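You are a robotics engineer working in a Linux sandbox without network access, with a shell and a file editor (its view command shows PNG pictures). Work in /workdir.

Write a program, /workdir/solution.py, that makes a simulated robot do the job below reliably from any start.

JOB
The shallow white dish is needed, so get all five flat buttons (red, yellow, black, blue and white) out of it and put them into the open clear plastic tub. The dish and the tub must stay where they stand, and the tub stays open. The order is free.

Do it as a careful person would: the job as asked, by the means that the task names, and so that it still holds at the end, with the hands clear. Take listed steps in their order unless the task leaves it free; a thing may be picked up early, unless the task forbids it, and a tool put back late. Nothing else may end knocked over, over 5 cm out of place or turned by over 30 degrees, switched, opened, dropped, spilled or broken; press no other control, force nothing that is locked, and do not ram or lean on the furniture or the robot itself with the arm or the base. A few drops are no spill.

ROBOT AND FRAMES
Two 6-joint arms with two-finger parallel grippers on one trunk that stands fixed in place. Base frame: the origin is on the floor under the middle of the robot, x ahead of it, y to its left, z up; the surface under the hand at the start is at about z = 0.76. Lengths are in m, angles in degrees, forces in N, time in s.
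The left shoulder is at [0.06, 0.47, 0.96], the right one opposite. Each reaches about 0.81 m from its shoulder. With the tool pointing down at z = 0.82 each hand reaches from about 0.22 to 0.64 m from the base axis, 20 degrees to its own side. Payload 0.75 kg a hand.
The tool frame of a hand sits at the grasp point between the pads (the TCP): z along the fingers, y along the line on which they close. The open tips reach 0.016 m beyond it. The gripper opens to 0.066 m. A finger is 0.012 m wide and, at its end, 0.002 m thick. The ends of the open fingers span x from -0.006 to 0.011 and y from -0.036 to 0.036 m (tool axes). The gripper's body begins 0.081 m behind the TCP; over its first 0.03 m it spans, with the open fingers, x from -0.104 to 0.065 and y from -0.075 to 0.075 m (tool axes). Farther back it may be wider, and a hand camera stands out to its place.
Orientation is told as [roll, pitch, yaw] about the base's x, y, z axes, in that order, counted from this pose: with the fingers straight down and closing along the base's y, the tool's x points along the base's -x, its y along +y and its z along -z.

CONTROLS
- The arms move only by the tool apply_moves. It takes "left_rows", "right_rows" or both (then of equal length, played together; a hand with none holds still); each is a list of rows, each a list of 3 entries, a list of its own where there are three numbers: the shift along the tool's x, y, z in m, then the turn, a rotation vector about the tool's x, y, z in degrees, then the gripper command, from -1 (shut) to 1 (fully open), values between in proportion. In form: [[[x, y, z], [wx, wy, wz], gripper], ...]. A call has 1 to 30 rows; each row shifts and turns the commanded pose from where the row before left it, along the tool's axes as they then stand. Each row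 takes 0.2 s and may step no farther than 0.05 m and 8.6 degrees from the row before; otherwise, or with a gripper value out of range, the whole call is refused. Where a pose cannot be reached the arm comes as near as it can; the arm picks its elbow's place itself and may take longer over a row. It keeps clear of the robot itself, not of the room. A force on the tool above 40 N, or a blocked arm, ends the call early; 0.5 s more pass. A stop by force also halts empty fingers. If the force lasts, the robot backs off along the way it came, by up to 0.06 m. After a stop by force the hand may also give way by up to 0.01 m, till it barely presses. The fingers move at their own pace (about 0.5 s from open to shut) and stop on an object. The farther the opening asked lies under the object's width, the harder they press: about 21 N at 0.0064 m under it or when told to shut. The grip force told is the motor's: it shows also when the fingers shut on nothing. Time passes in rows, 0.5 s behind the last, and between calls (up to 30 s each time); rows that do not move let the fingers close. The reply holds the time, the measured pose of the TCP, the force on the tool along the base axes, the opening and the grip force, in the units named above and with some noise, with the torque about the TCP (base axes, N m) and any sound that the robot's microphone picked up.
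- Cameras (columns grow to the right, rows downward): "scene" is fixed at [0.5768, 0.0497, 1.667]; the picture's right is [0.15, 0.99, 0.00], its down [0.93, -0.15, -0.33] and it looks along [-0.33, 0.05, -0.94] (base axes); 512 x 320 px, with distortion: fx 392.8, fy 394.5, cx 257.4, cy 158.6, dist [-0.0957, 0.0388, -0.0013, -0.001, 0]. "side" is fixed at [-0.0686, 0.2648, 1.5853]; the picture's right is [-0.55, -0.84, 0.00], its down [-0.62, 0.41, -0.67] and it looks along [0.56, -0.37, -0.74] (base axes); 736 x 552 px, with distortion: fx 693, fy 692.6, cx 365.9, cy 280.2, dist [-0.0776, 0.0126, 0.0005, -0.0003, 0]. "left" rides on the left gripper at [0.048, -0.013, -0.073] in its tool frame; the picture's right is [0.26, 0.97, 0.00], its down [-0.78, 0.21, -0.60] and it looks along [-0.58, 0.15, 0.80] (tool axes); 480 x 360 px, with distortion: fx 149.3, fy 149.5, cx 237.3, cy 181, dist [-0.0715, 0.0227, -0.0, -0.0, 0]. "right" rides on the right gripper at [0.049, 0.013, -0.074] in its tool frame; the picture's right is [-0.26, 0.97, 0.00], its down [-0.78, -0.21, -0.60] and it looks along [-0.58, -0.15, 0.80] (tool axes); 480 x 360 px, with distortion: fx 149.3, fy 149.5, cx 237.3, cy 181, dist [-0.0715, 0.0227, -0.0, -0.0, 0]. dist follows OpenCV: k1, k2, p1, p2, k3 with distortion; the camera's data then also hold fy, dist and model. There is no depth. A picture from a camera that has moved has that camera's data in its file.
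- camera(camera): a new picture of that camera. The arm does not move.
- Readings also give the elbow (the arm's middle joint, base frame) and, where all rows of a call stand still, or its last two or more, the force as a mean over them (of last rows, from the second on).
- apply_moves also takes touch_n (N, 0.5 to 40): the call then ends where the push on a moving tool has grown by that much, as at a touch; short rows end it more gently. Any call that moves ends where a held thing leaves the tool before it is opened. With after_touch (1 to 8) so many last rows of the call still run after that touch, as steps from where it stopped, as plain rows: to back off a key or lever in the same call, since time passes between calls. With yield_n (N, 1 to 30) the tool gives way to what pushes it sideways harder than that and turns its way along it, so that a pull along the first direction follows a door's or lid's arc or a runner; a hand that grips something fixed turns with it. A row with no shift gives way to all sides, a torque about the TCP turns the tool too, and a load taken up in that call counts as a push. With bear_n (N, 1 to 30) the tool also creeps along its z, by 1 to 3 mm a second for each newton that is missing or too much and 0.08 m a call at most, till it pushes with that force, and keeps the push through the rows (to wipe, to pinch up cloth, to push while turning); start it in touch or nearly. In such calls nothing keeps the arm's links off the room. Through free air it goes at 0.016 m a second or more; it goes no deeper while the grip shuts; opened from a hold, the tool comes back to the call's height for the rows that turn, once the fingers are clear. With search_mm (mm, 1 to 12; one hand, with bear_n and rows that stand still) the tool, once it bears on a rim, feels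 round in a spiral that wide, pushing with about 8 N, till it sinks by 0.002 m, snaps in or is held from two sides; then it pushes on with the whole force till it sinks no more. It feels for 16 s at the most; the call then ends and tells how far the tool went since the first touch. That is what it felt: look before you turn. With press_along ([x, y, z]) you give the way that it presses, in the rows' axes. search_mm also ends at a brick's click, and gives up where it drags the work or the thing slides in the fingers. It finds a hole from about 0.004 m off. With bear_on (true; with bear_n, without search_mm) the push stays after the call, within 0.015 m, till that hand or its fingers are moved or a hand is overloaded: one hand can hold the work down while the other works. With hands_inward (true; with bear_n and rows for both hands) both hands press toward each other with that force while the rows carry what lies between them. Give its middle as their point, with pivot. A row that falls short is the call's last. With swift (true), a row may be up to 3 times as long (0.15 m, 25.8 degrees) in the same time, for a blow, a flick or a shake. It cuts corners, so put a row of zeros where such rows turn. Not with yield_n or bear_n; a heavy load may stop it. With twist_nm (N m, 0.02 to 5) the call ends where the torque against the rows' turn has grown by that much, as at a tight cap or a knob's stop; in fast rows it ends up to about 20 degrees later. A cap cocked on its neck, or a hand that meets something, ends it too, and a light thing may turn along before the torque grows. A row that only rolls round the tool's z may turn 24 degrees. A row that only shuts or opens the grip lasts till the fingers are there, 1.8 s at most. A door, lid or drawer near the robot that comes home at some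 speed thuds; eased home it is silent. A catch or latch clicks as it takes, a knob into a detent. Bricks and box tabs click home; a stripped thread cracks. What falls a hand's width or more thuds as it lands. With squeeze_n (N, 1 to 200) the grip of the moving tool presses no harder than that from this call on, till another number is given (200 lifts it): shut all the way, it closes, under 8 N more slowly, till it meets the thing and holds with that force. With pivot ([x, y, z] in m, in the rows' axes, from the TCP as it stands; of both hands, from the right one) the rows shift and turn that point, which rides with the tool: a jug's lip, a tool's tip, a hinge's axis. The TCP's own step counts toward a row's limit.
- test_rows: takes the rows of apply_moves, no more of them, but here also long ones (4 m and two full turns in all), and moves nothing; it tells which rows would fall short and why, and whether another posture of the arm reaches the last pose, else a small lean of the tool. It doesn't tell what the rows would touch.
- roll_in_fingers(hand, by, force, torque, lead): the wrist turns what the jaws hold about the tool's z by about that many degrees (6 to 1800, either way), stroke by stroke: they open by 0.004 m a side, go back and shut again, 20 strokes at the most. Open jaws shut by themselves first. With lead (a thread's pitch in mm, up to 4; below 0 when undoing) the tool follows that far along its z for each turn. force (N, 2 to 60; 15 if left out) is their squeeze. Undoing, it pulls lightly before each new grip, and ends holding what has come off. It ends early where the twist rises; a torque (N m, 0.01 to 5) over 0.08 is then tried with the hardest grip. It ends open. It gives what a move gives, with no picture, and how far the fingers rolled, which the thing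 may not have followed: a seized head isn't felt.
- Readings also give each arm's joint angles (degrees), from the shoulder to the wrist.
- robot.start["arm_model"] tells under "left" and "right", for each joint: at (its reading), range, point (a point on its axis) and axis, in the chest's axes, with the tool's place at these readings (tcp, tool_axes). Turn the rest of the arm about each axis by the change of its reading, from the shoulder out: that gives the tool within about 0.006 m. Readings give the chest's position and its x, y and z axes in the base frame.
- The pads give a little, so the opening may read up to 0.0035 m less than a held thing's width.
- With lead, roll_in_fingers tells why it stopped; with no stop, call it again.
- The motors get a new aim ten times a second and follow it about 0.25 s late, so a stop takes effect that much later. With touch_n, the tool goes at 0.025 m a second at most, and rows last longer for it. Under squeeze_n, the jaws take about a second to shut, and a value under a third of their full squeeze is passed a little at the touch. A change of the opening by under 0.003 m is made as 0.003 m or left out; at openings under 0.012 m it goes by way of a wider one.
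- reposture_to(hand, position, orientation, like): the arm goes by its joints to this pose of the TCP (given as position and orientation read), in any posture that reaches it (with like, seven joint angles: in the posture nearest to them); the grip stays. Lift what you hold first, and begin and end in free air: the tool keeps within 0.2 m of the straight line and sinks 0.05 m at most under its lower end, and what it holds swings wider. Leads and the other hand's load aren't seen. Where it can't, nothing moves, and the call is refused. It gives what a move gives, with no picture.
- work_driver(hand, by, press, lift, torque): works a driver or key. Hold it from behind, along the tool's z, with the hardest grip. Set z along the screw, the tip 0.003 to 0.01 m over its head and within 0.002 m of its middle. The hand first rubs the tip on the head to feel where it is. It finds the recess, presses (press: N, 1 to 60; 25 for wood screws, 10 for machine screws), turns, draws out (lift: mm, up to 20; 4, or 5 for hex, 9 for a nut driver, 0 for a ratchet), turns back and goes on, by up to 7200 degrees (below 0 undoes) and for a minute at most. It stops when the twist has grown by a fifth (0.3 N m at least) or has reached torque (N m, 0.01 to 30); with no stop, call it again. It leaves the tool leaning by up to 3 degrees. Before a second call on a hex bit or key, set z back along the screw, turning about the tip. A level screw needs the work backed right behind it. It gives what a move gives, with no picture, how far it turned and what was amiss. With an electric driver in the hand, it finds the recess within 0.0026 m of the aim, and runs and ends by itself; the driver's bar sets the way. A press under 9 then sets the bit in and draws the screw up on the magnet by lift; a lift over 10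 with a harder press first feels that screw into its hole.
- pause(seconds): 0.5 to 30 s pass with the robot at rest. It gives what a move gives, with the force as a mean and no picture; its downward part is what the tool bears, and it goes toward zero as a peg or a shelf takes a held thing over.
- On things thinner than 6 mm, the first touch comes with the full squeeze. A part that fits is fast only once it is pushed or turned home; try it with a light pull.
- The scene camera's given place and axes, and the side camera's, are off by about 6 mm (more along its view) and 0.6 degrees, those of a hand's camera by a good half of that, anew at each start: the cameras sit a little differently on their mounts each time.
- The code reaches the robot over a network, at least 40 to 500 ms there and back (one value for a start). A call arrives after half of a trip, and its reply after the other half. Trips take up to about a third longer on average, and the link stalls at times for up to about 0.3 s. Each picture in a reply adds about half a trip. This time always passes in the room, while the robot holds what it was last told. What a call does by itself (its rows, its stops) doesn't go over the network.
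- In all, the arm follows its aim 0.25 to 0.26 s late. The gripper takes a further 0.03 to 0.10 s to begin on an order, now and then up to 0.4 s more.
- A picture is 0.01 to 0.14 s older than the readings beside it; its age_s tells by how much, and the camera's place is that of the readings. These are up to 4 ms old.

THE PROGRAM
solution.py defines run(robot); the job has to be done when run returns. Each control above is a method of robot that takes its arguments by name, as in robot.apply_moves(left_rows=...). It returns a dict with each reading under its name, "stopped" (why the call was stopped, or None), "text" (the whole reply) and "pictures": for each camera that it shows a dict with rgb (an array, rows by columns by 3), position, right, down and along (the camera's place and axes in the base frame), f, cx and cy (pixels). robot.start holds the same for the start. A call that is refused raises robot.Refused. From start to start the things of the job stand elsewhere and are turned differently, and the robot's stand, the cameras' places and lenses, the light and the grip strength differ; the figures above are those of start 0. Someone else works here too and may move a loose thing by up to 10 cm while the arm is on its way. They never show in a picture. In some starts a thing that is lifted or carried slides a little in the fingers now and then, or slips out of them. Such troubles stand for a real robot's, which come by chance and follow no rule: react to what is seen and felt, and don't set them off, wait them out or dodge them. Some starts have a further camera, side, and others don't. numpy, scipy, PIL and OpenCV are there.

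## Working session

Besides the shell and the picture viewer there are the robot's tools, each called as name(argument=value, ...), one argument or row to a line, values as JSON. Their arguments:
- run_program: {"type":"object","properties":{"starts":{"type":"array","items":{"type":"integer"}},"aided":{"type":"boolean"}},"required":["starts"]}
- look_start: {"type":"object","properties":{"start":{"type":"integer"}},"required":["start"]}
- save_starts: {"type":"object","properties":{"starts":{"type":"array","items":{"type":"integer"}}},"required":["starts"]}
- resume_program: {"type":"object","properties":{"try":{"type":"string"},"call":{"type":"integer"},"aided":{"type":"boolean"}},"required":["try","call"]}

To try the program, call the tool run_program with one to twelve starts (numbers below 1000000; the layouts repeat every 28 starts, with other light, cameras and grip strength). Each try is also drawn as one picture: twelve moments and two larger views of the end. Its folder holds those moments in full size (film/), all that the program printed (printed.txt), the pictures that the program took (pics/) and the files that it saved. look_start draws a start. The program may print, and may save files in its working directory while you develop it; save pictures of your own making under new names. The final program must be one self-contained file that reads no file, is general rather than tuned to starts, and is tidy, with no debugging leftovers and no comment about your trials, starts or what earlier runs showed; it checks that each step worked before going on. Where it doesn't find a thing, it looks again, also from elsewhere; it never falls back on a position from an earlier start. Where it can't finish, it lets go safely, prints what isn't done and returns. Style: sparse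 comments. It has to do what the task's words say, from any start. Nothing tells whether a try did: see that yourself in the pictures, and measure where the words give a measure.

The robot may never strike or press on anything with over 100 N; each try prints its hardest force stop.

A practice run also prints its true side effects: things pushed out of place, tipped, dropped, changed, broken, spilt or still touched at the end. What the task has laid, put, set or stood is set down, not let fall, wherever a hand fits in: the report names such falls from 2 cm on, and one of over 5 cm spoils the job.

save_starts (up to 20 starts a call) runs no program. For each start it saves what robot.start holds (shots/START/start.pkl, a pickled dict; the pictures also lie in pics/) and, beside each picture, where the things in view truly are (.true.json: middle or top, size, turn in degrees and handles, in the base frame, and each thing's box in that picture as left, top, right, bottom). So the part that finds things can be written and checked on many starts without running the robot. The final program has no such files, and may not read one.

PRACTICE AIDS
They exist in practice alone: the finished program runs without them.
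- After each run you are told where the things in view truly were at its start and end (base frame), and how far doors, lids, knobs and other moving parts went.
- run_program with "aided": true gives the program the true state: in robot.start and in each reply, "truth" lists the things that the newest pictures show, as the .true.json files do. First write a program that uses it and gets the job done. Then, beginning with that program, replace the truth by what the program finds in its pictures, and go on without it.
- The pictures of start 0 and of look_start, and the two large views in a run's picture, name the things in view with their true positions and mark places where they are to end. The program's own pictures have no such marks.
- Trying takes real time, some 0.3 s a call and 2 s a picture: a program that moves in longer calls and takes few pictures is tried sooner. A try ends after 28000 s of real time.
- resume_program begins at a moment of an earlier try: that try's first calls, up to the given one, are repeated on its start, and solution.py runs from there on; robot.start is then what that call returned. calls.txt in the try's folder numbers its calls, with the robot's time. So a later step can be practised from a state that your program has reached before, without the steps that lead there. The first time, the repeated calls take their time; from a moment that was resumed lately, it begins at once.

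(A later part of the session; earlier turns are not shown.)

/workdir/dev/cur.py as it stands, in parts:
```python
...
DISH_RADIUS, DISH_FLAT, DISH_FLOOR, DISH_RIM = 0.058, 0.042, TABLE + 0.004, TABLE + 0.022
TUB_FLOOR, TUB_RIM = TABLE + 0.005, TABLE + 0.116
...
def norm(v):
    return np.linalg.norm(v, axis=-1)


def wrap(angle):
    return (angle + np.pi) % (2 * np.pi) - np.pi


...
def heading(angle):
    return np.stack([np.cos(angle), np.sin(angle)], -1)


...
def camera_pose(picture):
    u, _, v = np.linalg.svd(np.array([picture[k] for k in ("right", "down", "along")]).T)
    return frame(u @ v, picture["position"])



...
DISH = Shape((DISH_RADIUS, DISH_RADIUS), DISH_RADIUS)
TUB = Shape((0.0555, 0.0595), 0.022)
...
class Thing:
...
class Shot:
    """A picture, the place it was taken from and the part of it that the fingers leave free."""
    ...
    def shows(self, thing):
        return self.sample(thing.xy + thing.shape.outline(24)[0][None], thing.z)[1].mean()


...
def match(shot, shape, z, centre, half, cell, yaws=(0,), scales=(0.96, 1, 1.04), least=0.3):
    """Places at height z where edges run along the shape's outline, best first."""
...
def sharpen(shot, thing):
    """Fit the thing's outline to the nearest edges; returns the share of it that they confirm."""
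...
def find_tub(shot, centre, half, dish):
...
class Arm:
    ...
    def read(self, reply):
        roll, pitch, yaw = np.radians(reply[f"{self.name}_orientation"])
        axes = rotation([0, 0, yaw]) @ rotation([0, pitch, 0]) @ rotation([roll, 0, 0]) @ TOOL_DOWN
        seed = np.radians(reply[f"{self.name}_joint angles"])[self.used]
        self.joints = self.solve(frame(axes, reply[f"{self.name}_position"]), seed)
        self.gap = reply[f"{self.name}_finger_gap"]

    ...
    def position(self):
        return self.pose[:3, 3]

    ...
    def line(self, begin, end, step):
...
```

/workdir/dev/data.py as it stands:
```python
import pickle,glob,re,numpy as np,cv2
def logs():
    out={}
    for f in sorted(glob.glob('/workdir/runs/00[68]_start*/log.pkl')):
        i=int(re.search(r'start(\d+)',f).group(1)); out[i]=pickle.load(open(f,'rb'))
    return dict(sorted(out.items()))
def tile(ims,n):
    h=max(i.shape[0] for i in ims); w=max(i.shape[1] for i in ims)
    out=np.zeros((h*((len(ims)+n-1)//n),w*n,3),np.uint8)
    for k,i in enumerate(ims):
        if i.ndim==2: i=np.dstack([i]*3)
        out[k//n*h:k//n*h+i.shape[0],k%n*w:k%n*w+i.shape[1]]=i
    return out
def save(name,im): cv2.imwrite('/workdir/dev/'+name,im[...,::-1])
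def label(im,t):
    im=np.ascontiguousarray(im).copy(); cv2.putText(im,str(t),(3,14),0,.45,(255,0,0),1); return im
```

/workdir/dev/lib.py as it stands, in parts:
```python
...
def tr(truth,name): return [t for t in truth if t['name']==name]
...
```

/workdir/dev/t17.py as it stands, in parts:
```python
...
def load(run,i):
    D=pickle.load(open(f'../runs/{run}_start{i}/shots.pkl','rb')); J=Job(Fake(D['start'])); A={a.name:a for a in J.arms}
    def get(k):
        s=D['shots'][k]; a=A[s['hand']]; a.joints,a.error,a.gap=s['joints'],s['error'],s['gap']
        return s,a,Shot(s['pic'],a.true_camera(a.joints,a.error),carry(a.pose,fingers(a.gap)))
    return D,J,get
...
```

```bash
cd /workdir; cat src/c_body.py; cat src/d_arm.py; cat src/t_debug.py; cat dev/summ.sh dev/f.sh dev/t17.py dev/ed.py
```

```text
def fingers(gap):
    """The corners of each finger, in the tool frame."""
    levels = ((TIP, 0.006, 0.002), (-0.05, 0.025, 0.028))
    return np.array([[[x * width, side * (gap / 2 + y), z] for z, width, thickness in levels
                      for x in (-1, 1) for y in (0, thickness)] for side in (-1, 1)])


def tips(gap):
    return np.array([[x, side * (gap / 2 + y), TIP]
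                     for x in np.linspace(-0.006, 0.006, 5) for y in (0, 0.002) for side in (-1, 1)])


def shanks(gap):
    ends, roots = fingers(gap)[:, :4].reshape(-1, 3), fingers(gap)[:, 4:].reshape(-1, 3)
    return np.concatenate([ends + share * (roots - ends) for share in (0.15, 0.3, 0.5, 0.75, 1)])


def housing():
    """Points a little ahead of the gripper's body and camera."""
    faces = ((-0.028, 0.028, 0.075, -0.075), (-0.04, 0.04, 0.075, -0.095),
             (0.02, 0.065, 0.027, -0.067), (-0.104, -0.03, 0.025, -0.088))
    return np.array([[x, y, z] for back, front, width, z in faces for x in np.linspace(back, front, 5)
                     for y in np.linspace(-width, width, int(width / 0.009) + 1)])


def whole_hand(gap):
    return np.vstack([tips(gap), shanks(gap), housing()])


def clear_of_tub(points, tub):
    """How far the points stay from the tub on a straight way down."""
    return np.maximum(tub.distance(points), points[..., 2] - TUB_RIM).min(-1)


def clear_of_dish(points, dish):
    outside = dish.distance(points)
    wall = (DISH_RADIUS - DISH_FLAT) * np.clip((DISH_RIM - points[..., 2]) / (DISH_RIM - DISH_FLOOR), 0.15, 1)
    return np.max([outside, -outside - wall, points[..., 2] - DISH_RIM], 0).min(-1)


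def angle_between(pose, other):
    return norm(turn_of(pose[:3, :3].T @ other[:3, :3]))


def lined_up(pose, other):
    return angle_between(pose, other) < np.radians(6.5) and norm(pose[:2, 3] - other[:2, 3]) < 0.012


def placed(poses, points):
    return np.einsum("nij,pj->npi", poses[:, :3, :3], points) + poses[:, None, :3, 3]


def plan_grasp(arm, xy, dish, tub, others, failed=()):
    """The way to stand over a button at xy that leaves the fingers most room: (score, pose, opening) or None."""
    now, poses, costs = arm.pose, [], []
    begun = norm(now[:2, 3] - xy) < 0.03
    stances = [(lean, -0.007 * lean) for lean in np.radians(np.arange(-30, 31, 5))] + [(0, -0.003), (0, 0.003)]
    for yaw in np.radians(np.arange(0, 360, 7.5)):
        repeats = sum(abs(np.sin(yaw - old)) < 0.3 for old in failed)
        for lean, aside in stances:
            axes = tool_pose([0, 0, 0], yaw)[:3, :3] @ rotation([0, lean, 0])
            lowest = axes @ [-0.006 * np.sign(lean), 0, TIP]
            pose = frame(axes, np.r_[xy - (axes @ [aside, 0, TIP])[:2], ground(xy, dish) - lowest[2]])
            if arm.reaches(pose) and arm.reaches(shifted(pose, [0, 0, HOVER])):
                turn = angle_between(now, pose)
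                poses.append(pose)
                costs.append(0.8 * abs(lean) + 2 * lean ** 2 + 50 * abs(aside) + 0.03 * arm.roll(pose) ** 2
                             + 0.5 * repeats + begun * (0.1 * (turn > 0.045) + 0.2 * (turn > 0.1) - 0.3))
    if not poses:
        return None
    poses, best = np.array(poses), None
    by_tub = clear_of_tub(placed(poses, whole_hand(FULL_GAP / 2)), tub)
    for opening in (0.028, 0.031, 0.036):
        ends = placed(poses, tips(opening))
        room = [np.full(len(poses), 0.55 + (opening / 2 - BUTTON_RADIUS) / 0.012), by_tub / 0.02,
                clear_of_dish(np.hstack([ends, placed(poses, shanks(opening))]), dish) / 0.004]
        room = np.minimum(room + [other.distance(ends).min(-1) / 0.006 for other in others], 1.3)
        scores = (room.min(0) + 0.3 * room.mean(0) - costs - 100 * (by_tub < 0.006)
                  + 0.15 * (begun and opening == arm.opening))
        if best is None or scores.max() > best[0]:
            best = scores.max(), poses[scores.argmax()], opening
    return best if best[0] > -6 else None


def plan_release(arm, tub):
    """The pose that takes the fingers deepest into the tub, and how far a button falls from there."""
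    spins = np.array([frame(rotation([0, 0, yaw]), 0) for yaw in np.radians(np.arange(0, 360, 15))])
    now, plans = arm.pose, []
    for place in tub.xy + turned(grid(0, 0.017, 0.008).reshape(-1, 2), tub.yaw):
        pose = arm.within_reach(tool_pose(at_height(place, TUB_RIM - 0.06), tub.yaw))
        poses = pose @ spins
        points = placed(poses, whole_hand(FULL_GAP / 2))
        outside = tub.distance(points)
        rises = TUB_RIM - np.where((outside > -0.009) & (outside < 0.016), points[..., 2], np.inf).min(-1)
        for pose, rise, tip in zip(poses, rises, points[:, :20].mean(1)):
            fall, roll = tip[2] + rise - TUB_FLOOR, abs(arm.roll(pose))
            cost = fall + 0.2 * norm(tip[:2] - tub.xy) + 0.001 * roll ** 2 + (roll > ROLL_LIMIT)
            plans.append((cost - 0.004 * lined_up(now, pose), shifted(pose, [0, 0, rise]), fall))
    return min(plans, key=lambda plan: plan[0])[1:]
class Arm:
    """One arm, steered in true poses: it corrects for joint offsets and joint friction."""

    def __init__(self, robot, name, arms):
        self.robot, self.name, self.arms = robot, name, arms
        start = robot.start
        model = start["arm_model"][name]
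        chest = frame(np.array(start["chest axes"]).T, start["chest position"])
        self.used = [j for j, (low, high) in enumerate(model["range"]) if high > low]
        self.zero = np.radians(model["at"])[self.used]
        self.points = carry(chest, model["point"])[self.used]
        axes = np.array(model["axis"])[self.used] @ chest[:3, :3].T
        self.axes = axes / norm(axes)[:, None]
        self.tool = chest @ frame(rotation(turn_of(np.array(model["tool_axes"]).T @ TOOL_DOWN)) @ TOOL_DOWN,
                                  model["tcp"])
        self.shoulder = self.points[1]
        self.side = np.sign(self.shoulder[1])
        self.error = np.zeros(15)
        self.matches, self.touches, self.anchor = [], [], None
        self.opening, self.load = FULL_GAP, None
        self.read(start)
        self.aim, self.friction, self.reach = self.joints, FRICTION, REACH
        self.bias = -0.4 * FRICTION * (SAG > 0) - SAG * self.chain(self.joints)[1][2]
        self.mount = np.linalg.inv(self.chain(self.joints)[0]) @ camera_pose(start["pictures"][name])

    def chain(self, joints):
        motion, axes, points = np.eye(4), [], []
        for axis, point, angle in zip(self.axes, self.points, joints - self.zero):
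            axes.append(motion[:3, :3] @ axis)
            points.append(carry(motion, point))
            turn = rotation(axis * angle)
            motion = motion @ frame(turn, point - turn @ point)
        pose = motion @ self.tool
        return pose, np.hstack([np.cross(axes, pose[:3, 3] - points), axes]).T

    def solve(self, goal, joints):
        for _ in range(30):
            pose, jacobian = self.chain(joints)
            miss = np.r_[goal[:3, 3] - pose[:3, 3], turn_of(goal[:3, :3] @ pose[:3, :3].T)]
            if norm(miss) < 5e-5:
                break
            step = np.linalg.solve(jacobian.T @ jacobian + 2e-5 * np.eye(6), jacobian.T @ miss)
            joints = joints + step * min(1, 0.3 / max(norm(step), 1e-9))
            joints[2] = max(joints[2], np.radians(6))
        return joints

    def resting(self, joints):
        """The aim that holds the joints there without urging them either way."""
        return joints + self.bias + SAG * self.chain(joints)[1][2]

    def read(self, reply):
        roll, pitch, yaw = np.radians(reply[f"{self.name}_orientation"])
        axes = rotation([0, 0, yaw]) @ rotation([0, pitch, 0]) @ rotation([roll, 0, 0]) @ TOOL_DOWN
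        seed = np.radians(reply[f"{self.name}_joint angles"])[self.used]
        self.joints = self.solve(frame(axes, reply[f"{self.name}_position"]), seed)
        self.gap = reply[f"{self.name}_finger_gap"]

    def true_pose(self, joints, error):
        return shifted(self.chain(joints + error[:6])[0], error[6:9])

    def true_camera(self, joints, error):
        return self.true_pose(joints, error) @ frame(rotation(error[12:]) @ self.mount[:3, :3],
                                                     self.mount[:3, 3] + error[9:12])

    @property
    def pose(self):
        return self.true_pose(self.joints, self.error)

    @property
    def position(self):
        return self.pose[:3, 3]

    def wrist(self, pose):
        return pose[:3, 3] - WRIST * pose[:3, 2] - self.shoulder - self.error[6:9]

    def bearing(self, point):
        return np.arctan2(point[1] - self.shoulder[1], point[0] - self.shoulder[0])

    def roll(self, pose):
        wrist = self.wrist(pose)
        return wrap(yaw_and_lean(pose)[0] - np.arctan2(wrist[1], wrist[0]))

    def reaches(self, pose):
        wrist = self.wrist(pose)
        return norm(wrist) <= self.reach and norm(wrist[:2]) > 0.15 and abs(self.roll(pose)) <= ROLL_LIMIT

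    def within_reach(self, pose):
        """The pose, leaned outward about its TCP as far as the arm's length demands."""
        across = np.r_[heading(self.bearing(pose[:3, 3]) - np.pi / 2), 0]
        reach = self.reach + np.interp(pose[2, 3], [SKIM, TRAVEL], [0.002, -0.012])
        for _ in range(90):
            if norm(self.wrist(pose)) <= reach:
                break
            pose = frame(rotation(across * np.radians(0.5)) @ pose[:3, :3], pose[:3, 3])
        return pose

    def line(self, begin, end, step):
        (yaw, lean), (end_yaw, end_lean) = yaw_and_lean(begin), yaw_and_lean(end)
        swing = self.bearing(end[:3, 3]) - self.bearing(begin[:3, 3]) + self.roll(end) - self.roll(begin)
        swing += wrap(end_yaw - yaw - swing)
        shift = end[:3, 3] - begin[:3, 3]
        count = int(max(norm(shift) / step, np.hypot(swing, norm(end_lean - lean)) / np.radians(7.5))) + 1
        return [self.within_reach(tool_pose(begin[:3, 3] + s * shift, yaw + s * swing, lean + s * (end_lean - lean)))
                for s in np.arange(1, count + 1) / count]

    def move(self, *goals, step=0.04, opening=None):
        """Go along straight lines through the goals; False if the hand was stopped or held up."""
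        joints, urge, aims = self.joints, self.aim - self.resting(self.joints), []
        for begin, goal in zip((self.pose, *goals), goals):
            for pose in self.line(begin, goal, step):
                wanted = self.solve(shifted(pose, -self.error[6:9]), joints + self.error[:6]) - self.error[:6]
                share = np.clip(np.abs(wanted - joints) / np.radians(0.08), 0, 1)
                joints, urge = wanted, urge + share * (np.sign(wanted - joints) * self.friction - urge)
                aims.append(self.resting(joints) + urge)
        if opening is not None:
            self.opening = opening
        if not self.play(aims + aims[-1:]):
            return False
        if pose[2, 3] < TUB_RIM + TIP and norm(self.position - pose[:3, 3]) > 0.008:
            return False
        miss = joints - self.joints
        usual = np.clip(miss, -0.4 * FRICTION, 0.4 * FRICTION)
        self.bias = self.bias + np.clip(miss, -0.04, 0.04) - 0.75 * usual
        self.friction = np.clip(self.friction + 0.25 * usual * np.sign(urge), 0.6 * FRICTION, 1.6 * FRICTION)
        return True

    def play(self, aims):
        path = [self.aim]
        for a, b in zip(path + aims, aims):
            change = np.linalg.inv(self.chain(a)[0]) @ self.chain(b)[0]
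            count = int(max(norm(change[:3, 3]) / 0.048, norm(turn_of(change[:3, :3])) / np.radians(8.4))) + 1
            path += [a + (b - a) * (k + 1) / count for k in range(count)]
        poses = [self.chain(joints)[0] for joints in path]
        changes = [np.linalg.inv(a) @ b for a, b in zip(poses, poses[1:])]
        grip = float(2 * self.opening / FULL_GAP - 1)
        rows = [[c[:3, 3].round(6).tolist(), np.degrees(turn_of(c[:3, :3])).round(4).tolist(), grip] for c in changes]
        for first in range(0, len(rows), 30):
            reply = self.robot.apply_moves(**{f"{self.name}_rows": rows[first:first + 30]})
            self.read(reply)
            if reply["stopped"]:
                self.recover(reply)
                return False
        self.aim = path[-1]
        return True

    def recover(self, reply):
        """A stop resets both arms' aims; near full stretch, friction alone may have caused it."""
        for arm in self.arms:
            arm.read(reply)
            arm.aim = arm.joints
        if norm(self.wrist(self.pose)) > self.reach - 0.015 and self.gap > 0.01:
            self.reach = max(self.reach - 0.005, REACH - 0.025)

    def grip(self, opening):
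        self.opening = opening
        return self.play([self.aim] * 3)

    def holds(self):
        return self.opening == 0 and 0.014 < self.gap < 0.025

    def travel(self, goal, opening=None, tub=None):
        """Go to the goal at a height that clears the tub, or only the dish where a given tub is out of the way."""
        if not lined_up(self.pose, goal):
            high, low = ([at_level(pose, max(height, pose[2, 3])) for pose in (self.pose, goal)]
                         for height in (TRAVEL, SKIM))
            swept = np.vstack([carry(pose, whole_hand(self.gap)) for pose in self.line(*low, 0.01)])
            way = low if tub and clear_of_tub(swept, tub) > 0.022 else high
            if not self.move(*way, opening=opening):
                return False
            if way[1][2, 3] < goal[2, 3] + 0.002:
                return True
        return self.move(goal, step=0.02, opening=opening)

    def touch_down(self, goal):
        """Sink by small steps till the fingertips rest on the ground; False if it isn't where it should be."""
        for _ in range(3):
            if not self.move(shifted(goal, [0, 0, 0.009]), step=0.004):
                return False
            if norm(self.position[:2] - goal[:2, 3]) < 0.001:
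                break
        doubt = 0.003 if self.touches else 0.007
        if not self.move(at_level(self.pose, goal[2, 3] + doubt / 2 + 0.001), step=0.004):
            return False
        pose, joints, lead = self.chain(self.joints)[0], self.joints, self.aim - self.joints
        heights = [np.inf, self.position[2] - goal[2, 3]]
        for depth in np.arange(1, 12) * 0.0015:
            # Fingers that close while they touch the dish drag it along, so they narrow beforehand.
            if self.touches and heights[-1] < 0.003:
                self.opening = min(self.opening, SNUG)
            joints = self.solve(shifted(pose, [0, 0, -depth]), joints)
            if not self.play([joints + lead]):
                return False
            heights.append(self.position[2] - goal[2, 3])
            if heights[-3] - heights[-1] < 0.0007:
                return self.play([self.joints + lead]) and heights[-1] < doubt
        return False

    def lift(self, height):
        eased = (shifted(self.pose, [0, 0, rise]) for rise in (0.002, 0.006))
        return self.move(*eased, at_level(self.pose, height), step=0.02)

    def shot(self):
        picture = self.robot.camera(camera=self.name)["pictures"][self.name]
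        self.joints = self.solve(camera_pose(picture) @ np.linalg.inv(self.mount), self.joints)
        return Shot(picture, self.true_camera(self.joints, self.error), carry(self.pose, fingers(self.gap)))

    def sight(self, shot, thing):
        thing.sighting = self, self.joints, carry(np.linalg.inv(shot.pose), thing.point), thing.z

    def locate(self, sighting, error):
        _, joints, ray, z = sighting
        camera = self.true_camera(joints, error)
        return on_level(camera[:3, 3], camera[:3, :3] @ ray, z)

    def compare(self, sighting, other):
        if norm(self.locate(sighting, self.error) - self.locate(other, self.error)) < 0.025:
            self.matches.append((sighting, other))

    def calibrate(self):
        """Find the errors under which repeated sightings agree and touches lie on the ground."""
        pinned = self.error * np.isin(np.arange(15), (6, 7))

        def misses(weighed):
            error = pinned + weighed * ERROR_SPREAD
            apart = [(self.locate(a, error) - self.locate(b, error)) / 0.0007 for a, b in self.matches]
            above = [(carry(self.true_pose(joints, error), tips(gap))[:, 2].min() - z) / 0.001
                     for joints, gap, z in self.touches]
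            seen = np.r_[np.ravel(apart), above]
            return np.r_[np.sign(seen) * np.sqrt(4 * np.log1p(seen ** 2 / 4)), weighed]

        self.error = pinned + least_squares(misses, (self.error - pinned) / ERROR_SPREAD, max_nfev=12).x * ERROR_SPREAD
        if self.anchor:
            sighting, xy = self.anchor
            self.error[6:8] += xy - self.locate(sighting, self.error)


import pickle, time
_T0 = time.time()
_LOG = open("log.txt", "w"); _SHOTS = []; _T = {}
def _p(*a): print(*a, file=_LOG, flush=True)
def _f(v, k=1000): return np.round(np.asarray(v, float) * k, 1).tolist()
def _wrap(cls, name, show):
    fn = getattr(cls, name)
    def inner(self, *a, **k):
        r = fn(self, *a, **k)
        text = show(self, r, *a, **k)
        if text != '' or name == 'look': _p(f"[{_T.get('t', 0):.0f} c{_T.get('n', 0)}] {name}", text)
        return r
    setattr(cls, name, inner)
_SEEN = {}
def _watch(T):
    for t in T or []:
        if t['name'] in ('button dish', 'plastic tub'):
            c = np.array(t['centre'])
            if t['name'] not in _SEEN or norm(c - _SEEN[t['name']]) > 0.0018:
                _SEEN[t['name']] = c; _p(f"[{_T.get('t', 0):.0f} c{_T.get('n', 0)}] ==== TRUE", t['name'], _f(c), t['yaw'], t['tilt'])
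class _Robot:
    def __init__(s, r): s.r = r; s.start = r.start; s.Refused = r.Refused; _watch(r.start.get('truth'))
    def apply_moves(s, **k):
        o = s.r.apply_moves(**k); _T['t'] = o['time']; _T['n'] = _T.get('n', 0) + 1; _T['o'] = o; return o
    def camera(s, **k):
        o = s.r.camera(**k); _T['n'] = _T.get('n', 0) + 1; _T['pic'] = o['pictures'][k['camera']]; _T['truth'] = o.get('truth'); _watch(_T['truth']); return o
_wrap(Arm, "move", lambda a, r, *g, **k: f"{a.name[0]} to {_f(g[-1][:3, 3])} yaw {np.degrees(yaw_and_lean(g[-1])[0]):.0f} lean {np.degrees(norm(yaw_and_lean(g[-1])[1])):.0f} err {_f(a.position - g[-1][:3, 3])} rot {_f(turn_of(a.pose[:3, :3] @ g[-1][:3, :3].T), 57.3)} gap {a.gap * 1000:.1f} F {_T['o'][a.name + '_force']} {'' if r else '==== FAIL'} {(_T['o']['stopped'] or '')[:70]}")
_wrap(Arm, "play", lambda a, r, g: f"{len(g)} z {_f(a.position)}" if len(g) == 1 else '')
_wrap(Arm, "grip", lambda a, r, *g, **k: f"{a.name[0]} gap {a.gap * 1000:.1f} at {_f(a.position)} {_T['o'][a.name + '_grasp_force']} F {_T['o'][a.name + '_force']} {_T['o']['stopped'] or ''}")
_wrap(Arm, "calibrate", lambda a, r: f"{a.name[0]} n{len(a.matches)} j {_f(a.error[:6], 57.3)} s {_f(a.error[6:12])} {_f(a.error[12:], 57.3)} rms {np.sqrt(np.mean([(a.locate(x, a.error) - a.locate(y, a.error)) ** 2 for x, y in a.matches])) * 1000:.2f}")
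def _shot(a, r):
    _SHOTS.append(dict(hand=a.name, joints=a.joints, gap=a.gap, error=a.error, pic=_T['pic'], truth=_T['truth'], n=_T['n'])); return len(_SHOTS) - 1
_wrap(Arm, "shot", _shot)
_look = Job.look
def _glance(j, arm, *a):
    r = _look(j, arm, *a)
    if 0.81 < arm.position[2] < 0.84 and len(_GL) < 6:
        _GL.append(dict(tub=(j.tub.xy, j.tub.yaw), dish=j.dish.xy, hand=arm.name, pics={c: j.robot.r.camera(camera=c)['pictures'][c] for c in j.cameras}))
    return r
_GL = []; Job.look = _glance
_wrap(Job, "look", lambda j, r, *a, **k: " ".join(f"{c}{_f(b.xy)}{b.score:.2f}" for c, b in r.items()))
_wrap(Job, "survey", lambda j, r: f"{r} dish {j.dish and _f(j.dish.xy)} tub {j.tub and _f(j.tub.xy)} {j.tub and round(j.tub.score, 2)} cpu {time.process_time():.0f} wall {time.time() - _T0:.0f}")
for _n in ("pick", "deliver", "set_down", "calibrate"):
    _wrap(Job, _n, lambda j, r, a, *b: f"==== {a.name} {b} -> {r} tub {_f(j.tub.xy)} {j.tub.score:.2f} {j.tub.scale:.3f} done {sorted(j.done)} lying {sorted(j.lying)} holds {a.holds()}")
_wrap(Job, "search", lambda j, r: f"==== lying {[(c, _f(b.xy)) for c, b in j.lying.items()]} done {sorted(j.done)}")
_wrap(Job, "dismiss", lambda j, r, c: f"==== {c}")
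_wrap(Arm, "touch_down", lambda a, r, g: f"==== {r} lean {np.degrees(norm(yaw_and_lean(g)[1])):.0f} gap {a.gap * 1000:.0f} at {_f(a.position - g[:3, 3])} F {_T['o'][a.name + '_force']}")
_run = run
def run(robot):
    try:
        _run(_Robot(robot))
    finally:
        pickle.dump(dict(start=robot.start, shots=_SHOTS, glances=_GL), open("shots.pkl", "wb"))
#!/bin/bash
# usage: summ.sh RUN  (one line of events per start)
for d in /workdir/runs/$1_start*; do echo -n "${d##*start}: "; grep '====' $d/log.txt | sed -E -e 's/.*touch_down ==== (.).* lean ([0-9]+) gap.* at \[(.*), (.*), (.*)\] F.*/\1\2:\5/' -e 's/.*pick ==== (.).*-> True.*/P\1/; s/.*pick ==== (.)[a-z]* \(.([a-z]*).*-> False.*/MISS\1-\2/' -e 's/.*deliver ==== .*holds False/D/; s/.*deliver ==== .*/NODELIVER/; s/.*set_down ==== .*holds False/S/; s/.*set_down.*/NOSET/' -e 's/.*calibrate ==== (.).*-> True.*/c\1/; s/.*calibrate ====.*/NOCAL/; s/.*search ====.*/search/; s/.*dismiss ==== (.*)/DISMISS-\1/' -e 's/.*TRUE button dish \[([-0-9]*).0, ([-0-9]*).0.*/dish(\1,\2)/; s/.*TRUE plastic tub \[([-0-9]*).0, ([-0-9]*).0.*/tub(\1,\2)/; s/.*FAIL.*left the tool.*/SLIP/; s/.*FAIL.*stopped.*/STOP/; s/.*FAIL.*/HELD/' | tr '\n' ' '; echo; done
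#!/bin/bash
# usage: f.sh RUN START FROM TO
awk -v a=$3 -v b=$4 '{c=$2; gsub(/[c\]]/,"",c); if(c+0>=a && c+0<=b) print}' /workdir/runs/$1_start$2/log.txt | grep -v "${5:-calibrate [lr] \|play 1}" | sed -E -e 's/np.float64//; s/ tub \[.*holds//; s/ rot \[[^]]*\]//; s/ F \[[^]]*\]//; s/ cpu.*//' | cut -c1-150
from lib import *
import sys
def load(run,i):
    D=pickle.load(open(f'../runs/{run}_start{i}/shots.pkl','rb')); J=Job(Fake(D['start'])); A={a.name:a for a in J.arms}
    def get(k):
        s=D['shots'][k]; a=A[s['hand']]; a.joints,a.error,a.gap=s['joints'],s['error'],s['gap']
        return s,a,Shot(s['pic'],a.true_camera(a.joints,a.error),carry(a.pose,fingers(a.gap)))
    return D,J,get
def tubs(shot,centre):
    out=[]
    for tub in match(shot, TUB, TUB_RIM, centre, .12, 0.002, np.radians(np.arange(0, 180, 5)), (1,), 0.3)[:3]:
        m=tub.score; c=sharpen(shot,tub); sh=float(shot.shows(tub)); r,_,b=shot.tone(tub,(.5,.7,.85))
        out.append((tub,f"{np.round(tub.xy*1000)} m{m:.2f} c{c:.2f} sh{sh:.2f} ->{m*c/max(sh,.7):.2f} sc{tub.scale:.3f} b-r{b-r:.2f}"))
    return out
if __name__=='__main__':
    ims=[]
    for i,ks in((45,(25,26,15)),(5,None)):
        D,J,get=load('013',i)
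        if ks is None: ks=[k for k,s in enumerate(D['shots']) if s['n'] in(250,254,194)]
        for k in ks:
            s,a,shot=get(k); T=tubs(shot,a.position[:2]); print(i,k,s['n'],[t[1] for t in T[:2]])
            im=s['pic']['rgb'].copy()
            if T:
                t=T[0][0]
                for p in shot.pixels(at_height(t.xy+t.scale*turned(TUB.outline(40)[0],t.yaw),t.z)): cv2.circle(im,tuple(np.int32(p)),1,(0,255,0))
            ims.append(label(im,(i,k)))
    save('v.png',tile(ims,3))
def sub(f,a,b,n=1):
    f='/workdir/src/'+{'a':'a_base.py','b':'b_see.py','c':'c_body.py','d':'d_arm.py','e':'e_job.py','t':'t_debug.py'}[f]
    s=open(f).read(); assert s.count(a)==n,(f,a,s.count(a)); open(f,'w').write(s.replace(a,b))
```

```bash
cd /workdir/dev; cat lib.py; ls ../runs | tail -30; grep -m3 survey ../runs/014_start13/log.txt; python3 - <<'E'
import pickle
D=pickle.load(open('../runs/014_start13/shots.pkl','rb'))
print(len(D['shots']), D['shots'][10]['truth'])
E
```

```text
import sys,glob,os
src=''.join(open(f).read() for f in sorted(glob.glob('/workdir/src/[a-s]_*.py')))
open('/workdir/dev/cur.py','w').write(src)
from cur import *
from data import *
np.set_printoptions(suppress=True,precision=2,linewidth=190)
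class Fake:
    def __init__(s,start): s.start=start
def tr(truth,name): return [t for t in truth if t['name']==name]
def hidden(a,joints,gap):
    pose=a.true_pose(joints,a.error); out=[]
    for s in(-1,1):
        out.append(carry(pose,[[x*w,s*(gap/2+y),z] for z,w,t in((TIP,.006,.002),(-.05,.024,.028)) for x in(-1,1) for y in(0,t)]))
    return out
012_start12
012_start2
012_start37
012_start45
012_start7
012_start9
013_start0
013_start10
013_start11
013_start12
013_start14
013_start20
013_start21
013_start27
013_start4
013_start45
013_start5
013_start9
014_start0
014_start12
014_start13
014_start14
014_start15
014_start19
014_start22
014_start26
014_start3
014_start45
014_start5
014_start9
[5 c3] survey True dish [415.5, 144.5] tub [293.4, -106.0] 0.67 cpu 1 wall 12
[23 c14] survey True dish [415.5, 144.5] tub [293.3, -105.8] 0.64 cpu 4 wall 47
[49 c35] survey True dish [413.3, 142.3] tub [293.4, -105.9] 0.64 cpu 8 wall 102
64 [{'name': 'button', 'centre': [0.424, 0.118, 0.766], 'size': [0.022, 0.021, 0.004], 'yaw': -89.0, 'tilt': 0, 'foot_top_z': [0.764, 0.768]}, {'name': 'plastic tub', 'centre': [0.306, -0.101, 0.818], 'size': [0.112, 0.12, 0.116], 'yaw': -71.0, 'tilt': 0, 'foot_top_z': [0.76, 0.876]}, {'name': 'button', 'centre': [0.311, -0.103, 0.922], 'size': [0.022, 0.021, 0.004], 'yaw': -164.0, 'tilt': 19, 'foot_top_z': [0.916, 0.927]}, {'name': 'button', 'centre': [0.446, 0.135, 0.766], 'size': [0.022, 0.021, 0.004], 'yaw': -89.0, 'tilt': 0, 'foot_top_z': [0.764, 0.768]}, {'name': 'button', 'centre': [0.427, 0.145, 0.766], 'size': [0.022, 0.021, 0.004], 'yaw': 73.0, 'tilt': 180, 'foot_top_z': [0.764, 0.768]}, {'name': 'button', 'centre': [0.442, 0.163, 0.766], 'size': [0.022, 0.021, 0.004], 'yaw': -90.0, 'tilt': 0, 'foot_top_z': [0.764, 0.768]}, {'name': 'threaded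 needle', 'centre': [0.541, -0.003, 0.76], 'size': [0.001, 0.001, 0.044], 'yaw': -9.0, 'tilt': 90, 'foot_top_z': [0.76, 0.761]}, {'name': 'button dish', 'centre': [0.428, 0.144, 0.772], 'size': [0.116, 0.113, 0.023], 'yaw': -90.0, 'tilt': 0, 'foot_top_z': [0.76, 0.783]}, {'name': 'sewing thread', 'centre': [0.585, -0.168, 0.76], 'corners': [[0.643, -0.309, 0.76], [0.537, -0.024, 0.76], [0.537, -0.024, 0.76], [0.643, -0.309, 0.76]], 'top_z': 0.76}, {'name': 'wrist strap', 'centre': [0.576, -0.33, 0.762], 'corners': [[0.591, -0.366, 0.762], [0.574, -0.288, 0.762], [0.566, -0.29, 0.762], [0.577, -0.368, 0.762]], 'top_z': 0.762}, {'name': 'charging cable plug', 'centre': [0.625, -0.348, 0.763], 'size': [0.011, 0.006, 0.03], 'yaw': -54.0, 'tilt': 90, 'foot_top_z': [0.76, 0.766]}, {'name': 'pair of shorts', 'centre': [0.667, 0.054, 0.766], 'corners': [[0.714, 0.305, 0.763], [0.65, 0.255, 0.766], [0.605, -0.171, 0.762], [0.732, -0.164, 0.761]], 'top_z': 0.782, 'own_corners': [[0.589, 0.187, 0.761], [0.575, 0.191, 0.761], [0.605, -0.171, 0.762], [0.555, -0.048, 0.762]], 'lies_open': 0.56}, {'name': 'power bank', 'centre': [0.661, -0.415, 0.772], 'size': [0.072, 0.024, 0.162], 'yaw': -101.0, 'tilt': 90, 'foot_top_z': [0.76, 0.784]}]
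```

```bash
cd /workdir/dev; cat > t19.py <<'E'
from t17 import *
import re
def cases(runs):
    for run in runs:
        for d in sorted(glob.glob(f'../runs/{run}_start*')):
            i=int(d.split('start')[-1])
            try: D,J,get=load(run,i)
            except Exception as e: continue
            sv=[(int(m[1]),np.array(eval(m[2]))/1e3,np.array(eval(m[3]))/1e3) for m in re.finditer(r'c(\d+)\] survey True dish (\[.*?\]) tub (\[.*?\])',open(d+'/log.txt').read())]
            for k in range(len(D['shots'])):
                s=D['shots'][k]; T=tr(s['truth'] or [],'plastic tub')
                if not T: continue
                a=[a for a in J.arms if a.name==s['hand']][0]; a.joints,a.error=s['joints'],s['error']
                n,dish,tub=[v for v in sv if v[0]<=s['n']][-1]
                if a.position[2]>TUB_RIM and norm(a.position[:2]-tub)<0.045:
                    s,a,shot=get(k)
                    yield run,i,k,s,a,shot,Thing(DISH,dish,DISH_RIM),Thing(TUB,tub,TUB_RIM,np.radians(T[0]['yaw'])),T[0]
if __name__=='__main__':
    out=[]
    for run,i,k,s,a,shot,dish,tub,T in cases(sys.argv[1:]):
        f=find_tub(shot,tub.xy,.12,dish)
        out.append((run,i,k,a.name[0],f and np.round((f.xy-tub.xy)*1e3).tolist(),f and round(f.score,2),f and round(f.scale,3),f and round(np.degrees(wrap(2*(f.yaw-tub.yaw))/2)),bool(a.error.any())))
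    pickle.dump(out,open('t19.pkl','wb'))
    from itertools import groupby
    for key,g in groupby(out,lambda o:(o[0],o[1],o[3])):
        g=list(g); ok=[o for o in g if o[4]]
        print(key,len(g),'fail',len(g)-len(ok),ok and ('score',min(o[5] for o in ok),np.median([o[5] for o in ok]).round(2),'off',np.median([o[4] for o in ok],0).tolist(),'max',max(round(norm(np.array(o[4]))) for o in ok),'sc',min(o[6] for o in ok),max(o[6] for o in ok),'yaw',sorted({o[7] for o in ok})))
E
time python3 t19.py 014 013 | sed 's/np.float64//g'
```

```text
('014', 0, 'l') 3 fail 0 ('score', 0.71, (0.71), 'off', [1.0, 0.0], 'max', 1, 'sc', (0.975), (0.984), 'yaw', [0])
('014', 0, 'r') 1 fail 0 ('score', 0.72, (0.72), 'off', [-9.0, -10.0], 'max', 13, 'sc', (0.98), (0.98), 'yaw', [2])
('014', 0, 'l') 6 fail 0 ('score', 0.68, (0.77), 'off', [1.0, 0.0], 'max', 1, 'sc', (0.98), (0.985), 'yaw', [0])
('014', 12, 'l') 10 fail 0 ('score', 0.68, (0.75), 'off', [-4.0, 0.0], 'max', 4, 'sc', (0.998), (1.009), 'yaw', [-1])
('014', 13, 'l') 1 fail 1 []
('014', 13, 'r') 2 fail 2 []
('014', 13, 'l') 27 fail 17 ('score', 0.52, (0.58), 'off', [-3.0, 1.0], 'max', 5, 'sc', (0.974), (1.028), 'yaw', [0, 90])
('014', 14, 'r') 11 fail 0 ('score', 0.8, (0.82), 'off', [1.0, 0.0], 'max', 9, 'sc', (0.98), (1.005), 'yaw', [-1, 0])
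('014', 15, 'l') 10 fail 0 ('score', 0.72, (0.76), 'off', [-1.0, -1.0], 'max', 2, 'sc', (0.982), (0.99), 'yaw', [0])
('014', 19, 'r') 11 fail 0 ('score', 0.79, (0.83), 'off', [1.0, -1.0], 'max', 2, 'sc', (0.982), (0.999), 'yaw', [-4, -1])
('014', 22, 'r') 11 fail 0 ('score', 0.81, (0.88), 'off', [-1.0, -1.0], 'max', 16, 'sc', (0.99), (1.009), 'yaw', [-2, 1, 2])
('014', 26, 'l') 10 fail 0 ('score', 0.62, (0.66), 'off', [-3.0, 3.0], 'max', 4, 'sc', (0.988), (0.994), 'yaw', [-1, 0])
('014', 3, 'r') 10 fail 0 ('score', 0.68, (0.79), 'off', [2.0, -2.0], 'max', 4, 'sc', (0.984), (1.005), 'yaw', [0])
('014', 45, 'r') 12 fail 1 ('score', 0.62, (0.67), 'off', [1.0, -1.0], 'max', 4, 'sc', (0.991), (1.013), 'yaw', [-3, -1, 0])
('014', 5, 'r') 10 fail 0 ('score', 0.68, (0.76), 'off', [3.0, -2.0], 'max', 4, 'sc', (0.988), (0.997), 'yaw', [1])
('014', 9, 'r') 11 fail 0 ('score', 0.61, (0.69), 'off', [-2.0, 2.0], 'max', 12, 'sc', (1.004), (1.017), 'yaw', [2, 3])
('013', 0, 'l') 10 fail 0 ('score', 0.62, (0.7), 'off', [1.0, 0.0], 'max', 2, 'sc', (0.964), (0.998), 'yaw', [-1, 0, 1])
('013', 10, 'r') 11 fail 0 ('score', 0.65, (0.75), 'off', [0.0, -1.0], 'max', 10, 'sc', (0.985), (0.997), 'yaw', [-1, 0, 2])
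('013', 11, 'l') 10 fail 0 ('score', 0.73, (0.76), 'off', [2.0, -2.5], 'max', 4, 'sc', (0.985), (0.997), 'yaw', [1, 2])
('013', 12, 'l') 4 fail 0 ('score', 0.73, (0.78), 'off', [-3.0, 0.0], 'max', 4, 'sc', (0.997), (1.008), 'yaw', [-1])
('013', 12, 'r') 2 fail 0 ('score', 0.85, (0.86), 'off', [-5.0, -0.5], 'max', 5, 'sc', (0.992), (0.994), 'yaw', [-1])
('013', 12, 'l') 4 fail 0 ('score', 0.64, (0.74), 'off', [-2.5, -2.0], 'max', 4, 'sc', (1.006), (1.008), 'yaw', [-1])
('013', 14, 'r') 4 fail 0 ('score', 0.78, (0.79), 'off', [-0.5, 4.0], 'max', 68, 'sc', (1.003), (1.02), 'yaw', [-1, 0])
('013', 14, 'l') 8 fail 0 ('score', 0.65, (0.73), 'off', [0.0, 2.0], 'max', 2, 'sc', (0.978), (0.983), 'yaw', [0, 1])
('013', 20, 'l') 10 fail 0 ('score', 0.6, (0.7), 'off', [4.0, -2.0], 'max', 5, 'sc', (0.969), (0.981), 'yaw', [1])
('013', 21, 'r') 5 fail 0 ('score', 0.75, (0.86), 'off', [0.0, 0.0], 'max', 6, 'sc', (0.993), (0.997), 'yaw', [-1])
('013', 21, 'l') 4 fail 0 ('score', 0.59, (0.64), 'off', [2.0, -3.0], 'max', 4, 'sc', (0.994), (0.999), 'yaw', [1])
('013', 21, 'r') 2 fail 0 ('score', 0.85, (0.86), 'off', [1.0, 0.0], 'max', 1, 'sc', (0.996), (0.997), 'yaw', [-1])
('013', 21, 'l') 3 fail 0 ('score', 0.61, (0.62), 'off', [3.0, -2.0], 'max', 4, 'sc', (0.992), (0.994), 'yaw', [1])
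('013', 21, 'r') 2 fail 0 ('score', 0.88, (0.9), 'off', [0.0, 0.0], 'max', 0, 'sc', (0.994), (0.994), 'yaw', [-1])
('013', 27, 'r') 14 fail 0 ('score', 0.58, (0.67), 'off', [0.0, 2.0], 'max', 9, 'sc', (0.959), (0.976), 'yaw', [-1, 0, 1, 2])
('013', 4, 'l') 10 fail 0 ('score', 0.82, (0.86), 'off', [2.0, -1.0], 'max', 2, 'sc', (0.988), (0.999), 'yaw', [0])
('013', 45, 'r') 14 fail 0 ('score', 0.74, (0.78), 'off', [1.0, -1.0], 'max', 4, 'sc', (0.992), (1.013), 'yaw', [-2, -1])
('013', 5, 'r') 15 fail 0 ('score', 0.71, (0.79), 'off', [3.0, -1.0], 'max', 4, 'sc', (0.987), (0.991), 'yaw', [0, 1])
('013', 9, 'r') 7 fail 0 ('score', 0.7, (0.75), 'off', [-3.0, 3.0], 'max', 12, 'sc', (1.001), (1.016), 'yaw', [1, 2])
real	1m8.551s
user	1m8.232s
sys	0m0.433s
```

```bash
cd /workdir/dev; cat > t20.py <<'E'
from t19 import *
from dataclasses import replace
rng=np.random.default_rng(0)
def near(shot,tub):
    c=match(shot,TUB,TUB_RIM,tub.xy,0.009,0.002,(tub.yaw,tub.yaw+np.pi/2),(0.97,1,1.03),0.1)
    if not c: return None
    t=c[0]; m=t.score; cf=sharpen(shot,t); t.score*=cf/max(float(shot.shows(t)),.7); t.m=m
    return t
seen={}; F=[]
for run,i,k,s,a,shot,dish,tub,T in cases(sys.argv[1:]):
    seen[i]=seen.get(i,0)+1
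    if i!=13 and seen[i]>2: continue
    t=near(shot,tub)
    if i==13: print(i,k,a.name[0],t and (np.round((t.xy-tub.xy)*1e3),round(t.m,2),round(t.score,2),round(t.scale,3)))
    for _ in range(6):
        d=heading(rng.choice([rng.uniform(0,6.3),tub.yaw+np.pi/2*rng.integers(4)]))*rng.uniform(.02,.07)
        t=near(shot,replace(tub,xy=tub.xy+d))
        if t: F.append((round(t.score,2),round(t.m,2),i,round(norm(d)*1e3),round(norm(t.xy-tub.xy)*1e3)))
print(len(F),sorted(F)[::-1][:15])
E
time python3 t20.py 014 | sed 's/np.float64//g'
```

```text
13 10 l (array([-4.,  1.]), 0.54, 0.53, (0.991))
13 15 r None
13 20 r None
13 24 l (array([-3.,  1.]), 0.61, 0.62, (0.982))
13 25 l (array([-4.,  1.]), 0.61, 0.6, (0.98))
13 29 l (array([-2., -1.]), 0.56, 0.51, (1.033))
13 30 l (array([ 1., -3.]), 0.56, 0.52, (1.001))
13 31 l (array([ 0., -4.]), 0.54, 0.55, (1.02))
13 32 l (array([-2.,  2.]), 0.51, 0.53, (0.965))
13 33 l (array([-3.,  1.]), 0.56, 0.58, (0.982))
13 34 l (array([-3.,  2.]), 0.57, 0.58, (0.966))
13 39 l (array([-2., -1.]), 0.54, 0.48, (1.034))
13 40 l (array([-3.,  1.]), 0.57, 0.55, (0.979))
13 41 l (array([-4.,  1.]), 0.6, 0.6, (0.975))
13 45 l (array([-3.,  1.]), 0.53, 0.52, (0.978))
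13 46 l (array([-0., -5.]), 0.56, 0.56, (1.033))
13 47 l (array([-3.,  1.]), 0.54, 0.54, (0.978))
13 48 l (array([-4.,  1.]), 0.59, 0.63, (0.976))
13 52 l (array([-3.,  2.]), 0.52, 0.55, (0.977))
13 53 l (array([-5.,  5.]), 0.55, 0.51, (0.977))
13 54 l (array([-0., -5.]), 0.55, 0.54, (1.032))
13 55 l (array([-3.,  1.]), 0.54, 0.52, (0.978))
13 56 l (array([-0., -5.]), 0.56, 0.58, (1.033))
13 57 l (array([-3.,  1.]), 0.55, 0.51, (0.978))
13 58 l (array([-2.,  0.]), 0.52, 0.53, (1.031))
13 59 l (array([-2., -0.]), 0.54, 0.49, (1.026))
13 60 l (array([ 0., -3.]), 0.54, 0.46, (1.008))
13 61 l (array([-0., -6.]), 0.49, 0.41, (1.033))
13 62 l (array([ 0., -4.]), 0.55, 0.51, (1.011))
13 63 l (array([-3.,  3.]), 0.58, 0.62, (0.96))
4 [(0.33, 0.42, 14, 53, 54), (0.31, 0.4, 13, 49, 46), (0.23, 0.34, 15, 44, 50), (0.12, 0.23, 19, 57, 61)]
real	0m9.502s
user	0m9.515s
sys	0m0.172s
```

```bash
cd /workdir/dev; cat > t21.py <<'E'
from t17 import *
from dataclasses import replace
rng=np.random.default_rng(0)
def near(shot,tub,half=.009):
    c=match(shot,TUB,TUB_RIM,tub.xy,half,0.002,(tub.yaw,tub.yaw+np.pi/2),(0.97,1,1.03),0.1)
    if not c: return None
    t=c[0]; m=t.score; cf=sharpen(shot,t); t.score*=cf/max(float(shot.shows(t)),.7); t.m=m
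    return t
F=[]
for d in sorted(glob.glob('../runs/014_start*')):
    D=pickle.load(open(d+'/shots.pkl','rb')); line=[]
    for g in D['glances']:
        tub=Thing(TUB,g['tub'][0],TUB_RIM,g['tub'][1]); r=[]
        for c,p in g['pics'].items():
            shot=Shot(p,camera_pose(p)); t=near(shot,tub,.02); r.append(f"{t.score:.2f}" if t else '-')
            for _ in range(3):
                dd=heading(rng.choice([rng.uniform(0,6.3),tub.yaw+np.pi/2*rng.integers(4)]))*rng.uniform(.035,.1)
                t=near(shot,replace(tub,xy=tub.xy+dd),.02)
                if t: F.append((round(t.score,2),c,d[-2:],round(norm(dd)*1e3)))
        line.append(g['hand'][0]+':'+'/'.join(r))
    print(d[-2:],round(norm(g['tub'][0]-g['dish'])*1e3),' '.join(line))
print(len(F),sorted(F)[::-1][:10])
E
time python3 t21.py | sed 's/np.float64//g'; grep -B3 -A1 'TRUE plastic' ../runs/014_start14/log.txt ../runs/014_start45/log.txt ../runs/013_start14/log.txt | cut -c1-150 | tail -42
```

```text
t0 193 l:0.78/0.87 l:0.79/0.86 l:-/- l:0.69/0.75 l:0.78/0.86 l:0.78/0.86
12 198 l:0.82/0.78 l:0.83/0.76 l:0.82/0.77 l:0.80/0.75 l:0.81/0.76 l:0.81/0.76
13 272 l:0.67/0.74 l:0.67/0.73 l:0.69/0.24 l:0.68/0.74 l:0.70/0.58 l:0.68/0.72
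14 231 l:0.86/0.82 l:0.87/0.75 r:0.85/0.76 r:0.86/0.78 l:0.85/0.78 l:0.86/0.73
15 195 l:0.64/0.81 l:0.66/0.82 l:0.62/0.81 l:0.62/0.81 l:0.63/0.79
19 298 l:0.82/0.84 l:0.81/0.84 r:0.81/0.84 l:0.78/0.85 l:0.77/0.84 r:0.73/0.84
22 277 l:0.74/0.74 l:0.82/0.82 r:0.73/0.80 l:0.76/0.81 l:0.78/0.82 r:0.71/0.82
26 200 l:0.81/0.79 l:0.82/0.80 l:0.78/0.72 l:0.81/0.70 l:0.81/0.70 l:0.81/0.74
t3 194 r:0.42/0.70 r:0.45/0.72 r:0.40/0.72 r:0.35/0.62 r:0.42/0.62
45 314 l:0.67/0.70 l:0.59/0.70 r:0.73/0.72 l:0.78/0.72 l:0.75/0.74 r:0.76/0.72
t5 169 r:0.33/0.59 r:0.37/0.62 r:0.35/0.64 r:-/0.61 r:0.31/0.58
t9 149 l:0.68/0.37 l:0.64/0.78 r:0.69/0.72 r:0.63/0.73 l:0.64/0.48 l:0.67/0.78
39 [(0.5, 'side', '14', 80), (0.38, 'side', '14', 58), (0.33, 'scene', 't5', 44), (0.32, 'side', 't3', 81), (0.29, 'scene', '22', 65), (0.28, 'scene', '26', 99), (0.27, 'side', 't5', 90), (0.26, 'scene', '14', 66), (0.26, 'scene', '14', 56), (0.25, 'scene', 't3', 67)]
../runs/014_start14/log.txt:[0 c0] ==== TRUE plastic tub [416.0, -81.0, 818.0] 164.0 0
../runs/014_start14/log.txt-[0 c0] ==== TRUE button dish [430.0, 150.0, 772.0] -90.0 0
--
../runs/014_start45/log.txt:[0 c0] ==== TRUE plastic tub [399.0, -139.0, 818.0] 64.0 0
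../runs/014_start45/log.txt-[0 c0] ==== TRUE button dish [430.0, 150.0, 772.0] -90.0 0
--
../runs/014_start45/log.txt-[98 c53] shot 11
../runs/014_start45/log.txt-[98 c53] look blue[289.4, 12.8]0.97
../runs/014_start45/log.txt-[101 c54] move r to [397.9, -134.9, 927.0] yaw 45 lean 0 err [-1.2, 0.2, -1.6] rot [0.4, 0.3, -0.1] gap 30.8 F [16.3, 16.3
../runs/014_start45/log.txt:[101 c55] ==== TRUE plastic tub [344.0, -153.0, 818.0] 63.0 0
../runs/014_start45/log.txt-[101 c55] shot 12
--
../runs/013_start14/log.txt:[0 c0] ==== TRUE plastic tub [416.0, -81.0, 818.0] 164.0 0
../runs/013_start14/log.txt-[0 c0] ==== TRUE button dish [430.0, 150.0, 772.0] -90.0 0
--
../runs/013_start14/log.txt-[82 c49] shot 9
../runs/013_start14/log.txt-[82 c49] look blue[300.3, 21.9]0.98
../runs/013_start14/log.txt-[87 c50] move r to [339.6, 5.5, 927.0] yaw 123 lean 0 err [1.0, 0.4, 2.1] rot [0.4, -0.2, -0.1] gap 31.0 F [-9.6, -14.7, -
../runs/013_start14/log.txt:[87 c51] ==== TRUE plastic tub [418.0, -20.0, 818.0] 163.0 0
../runs/013_start14/log.txt-[87 c51] shot 10
real	0m15.531s
user	0m15.585s
sys	0m0.140s
```

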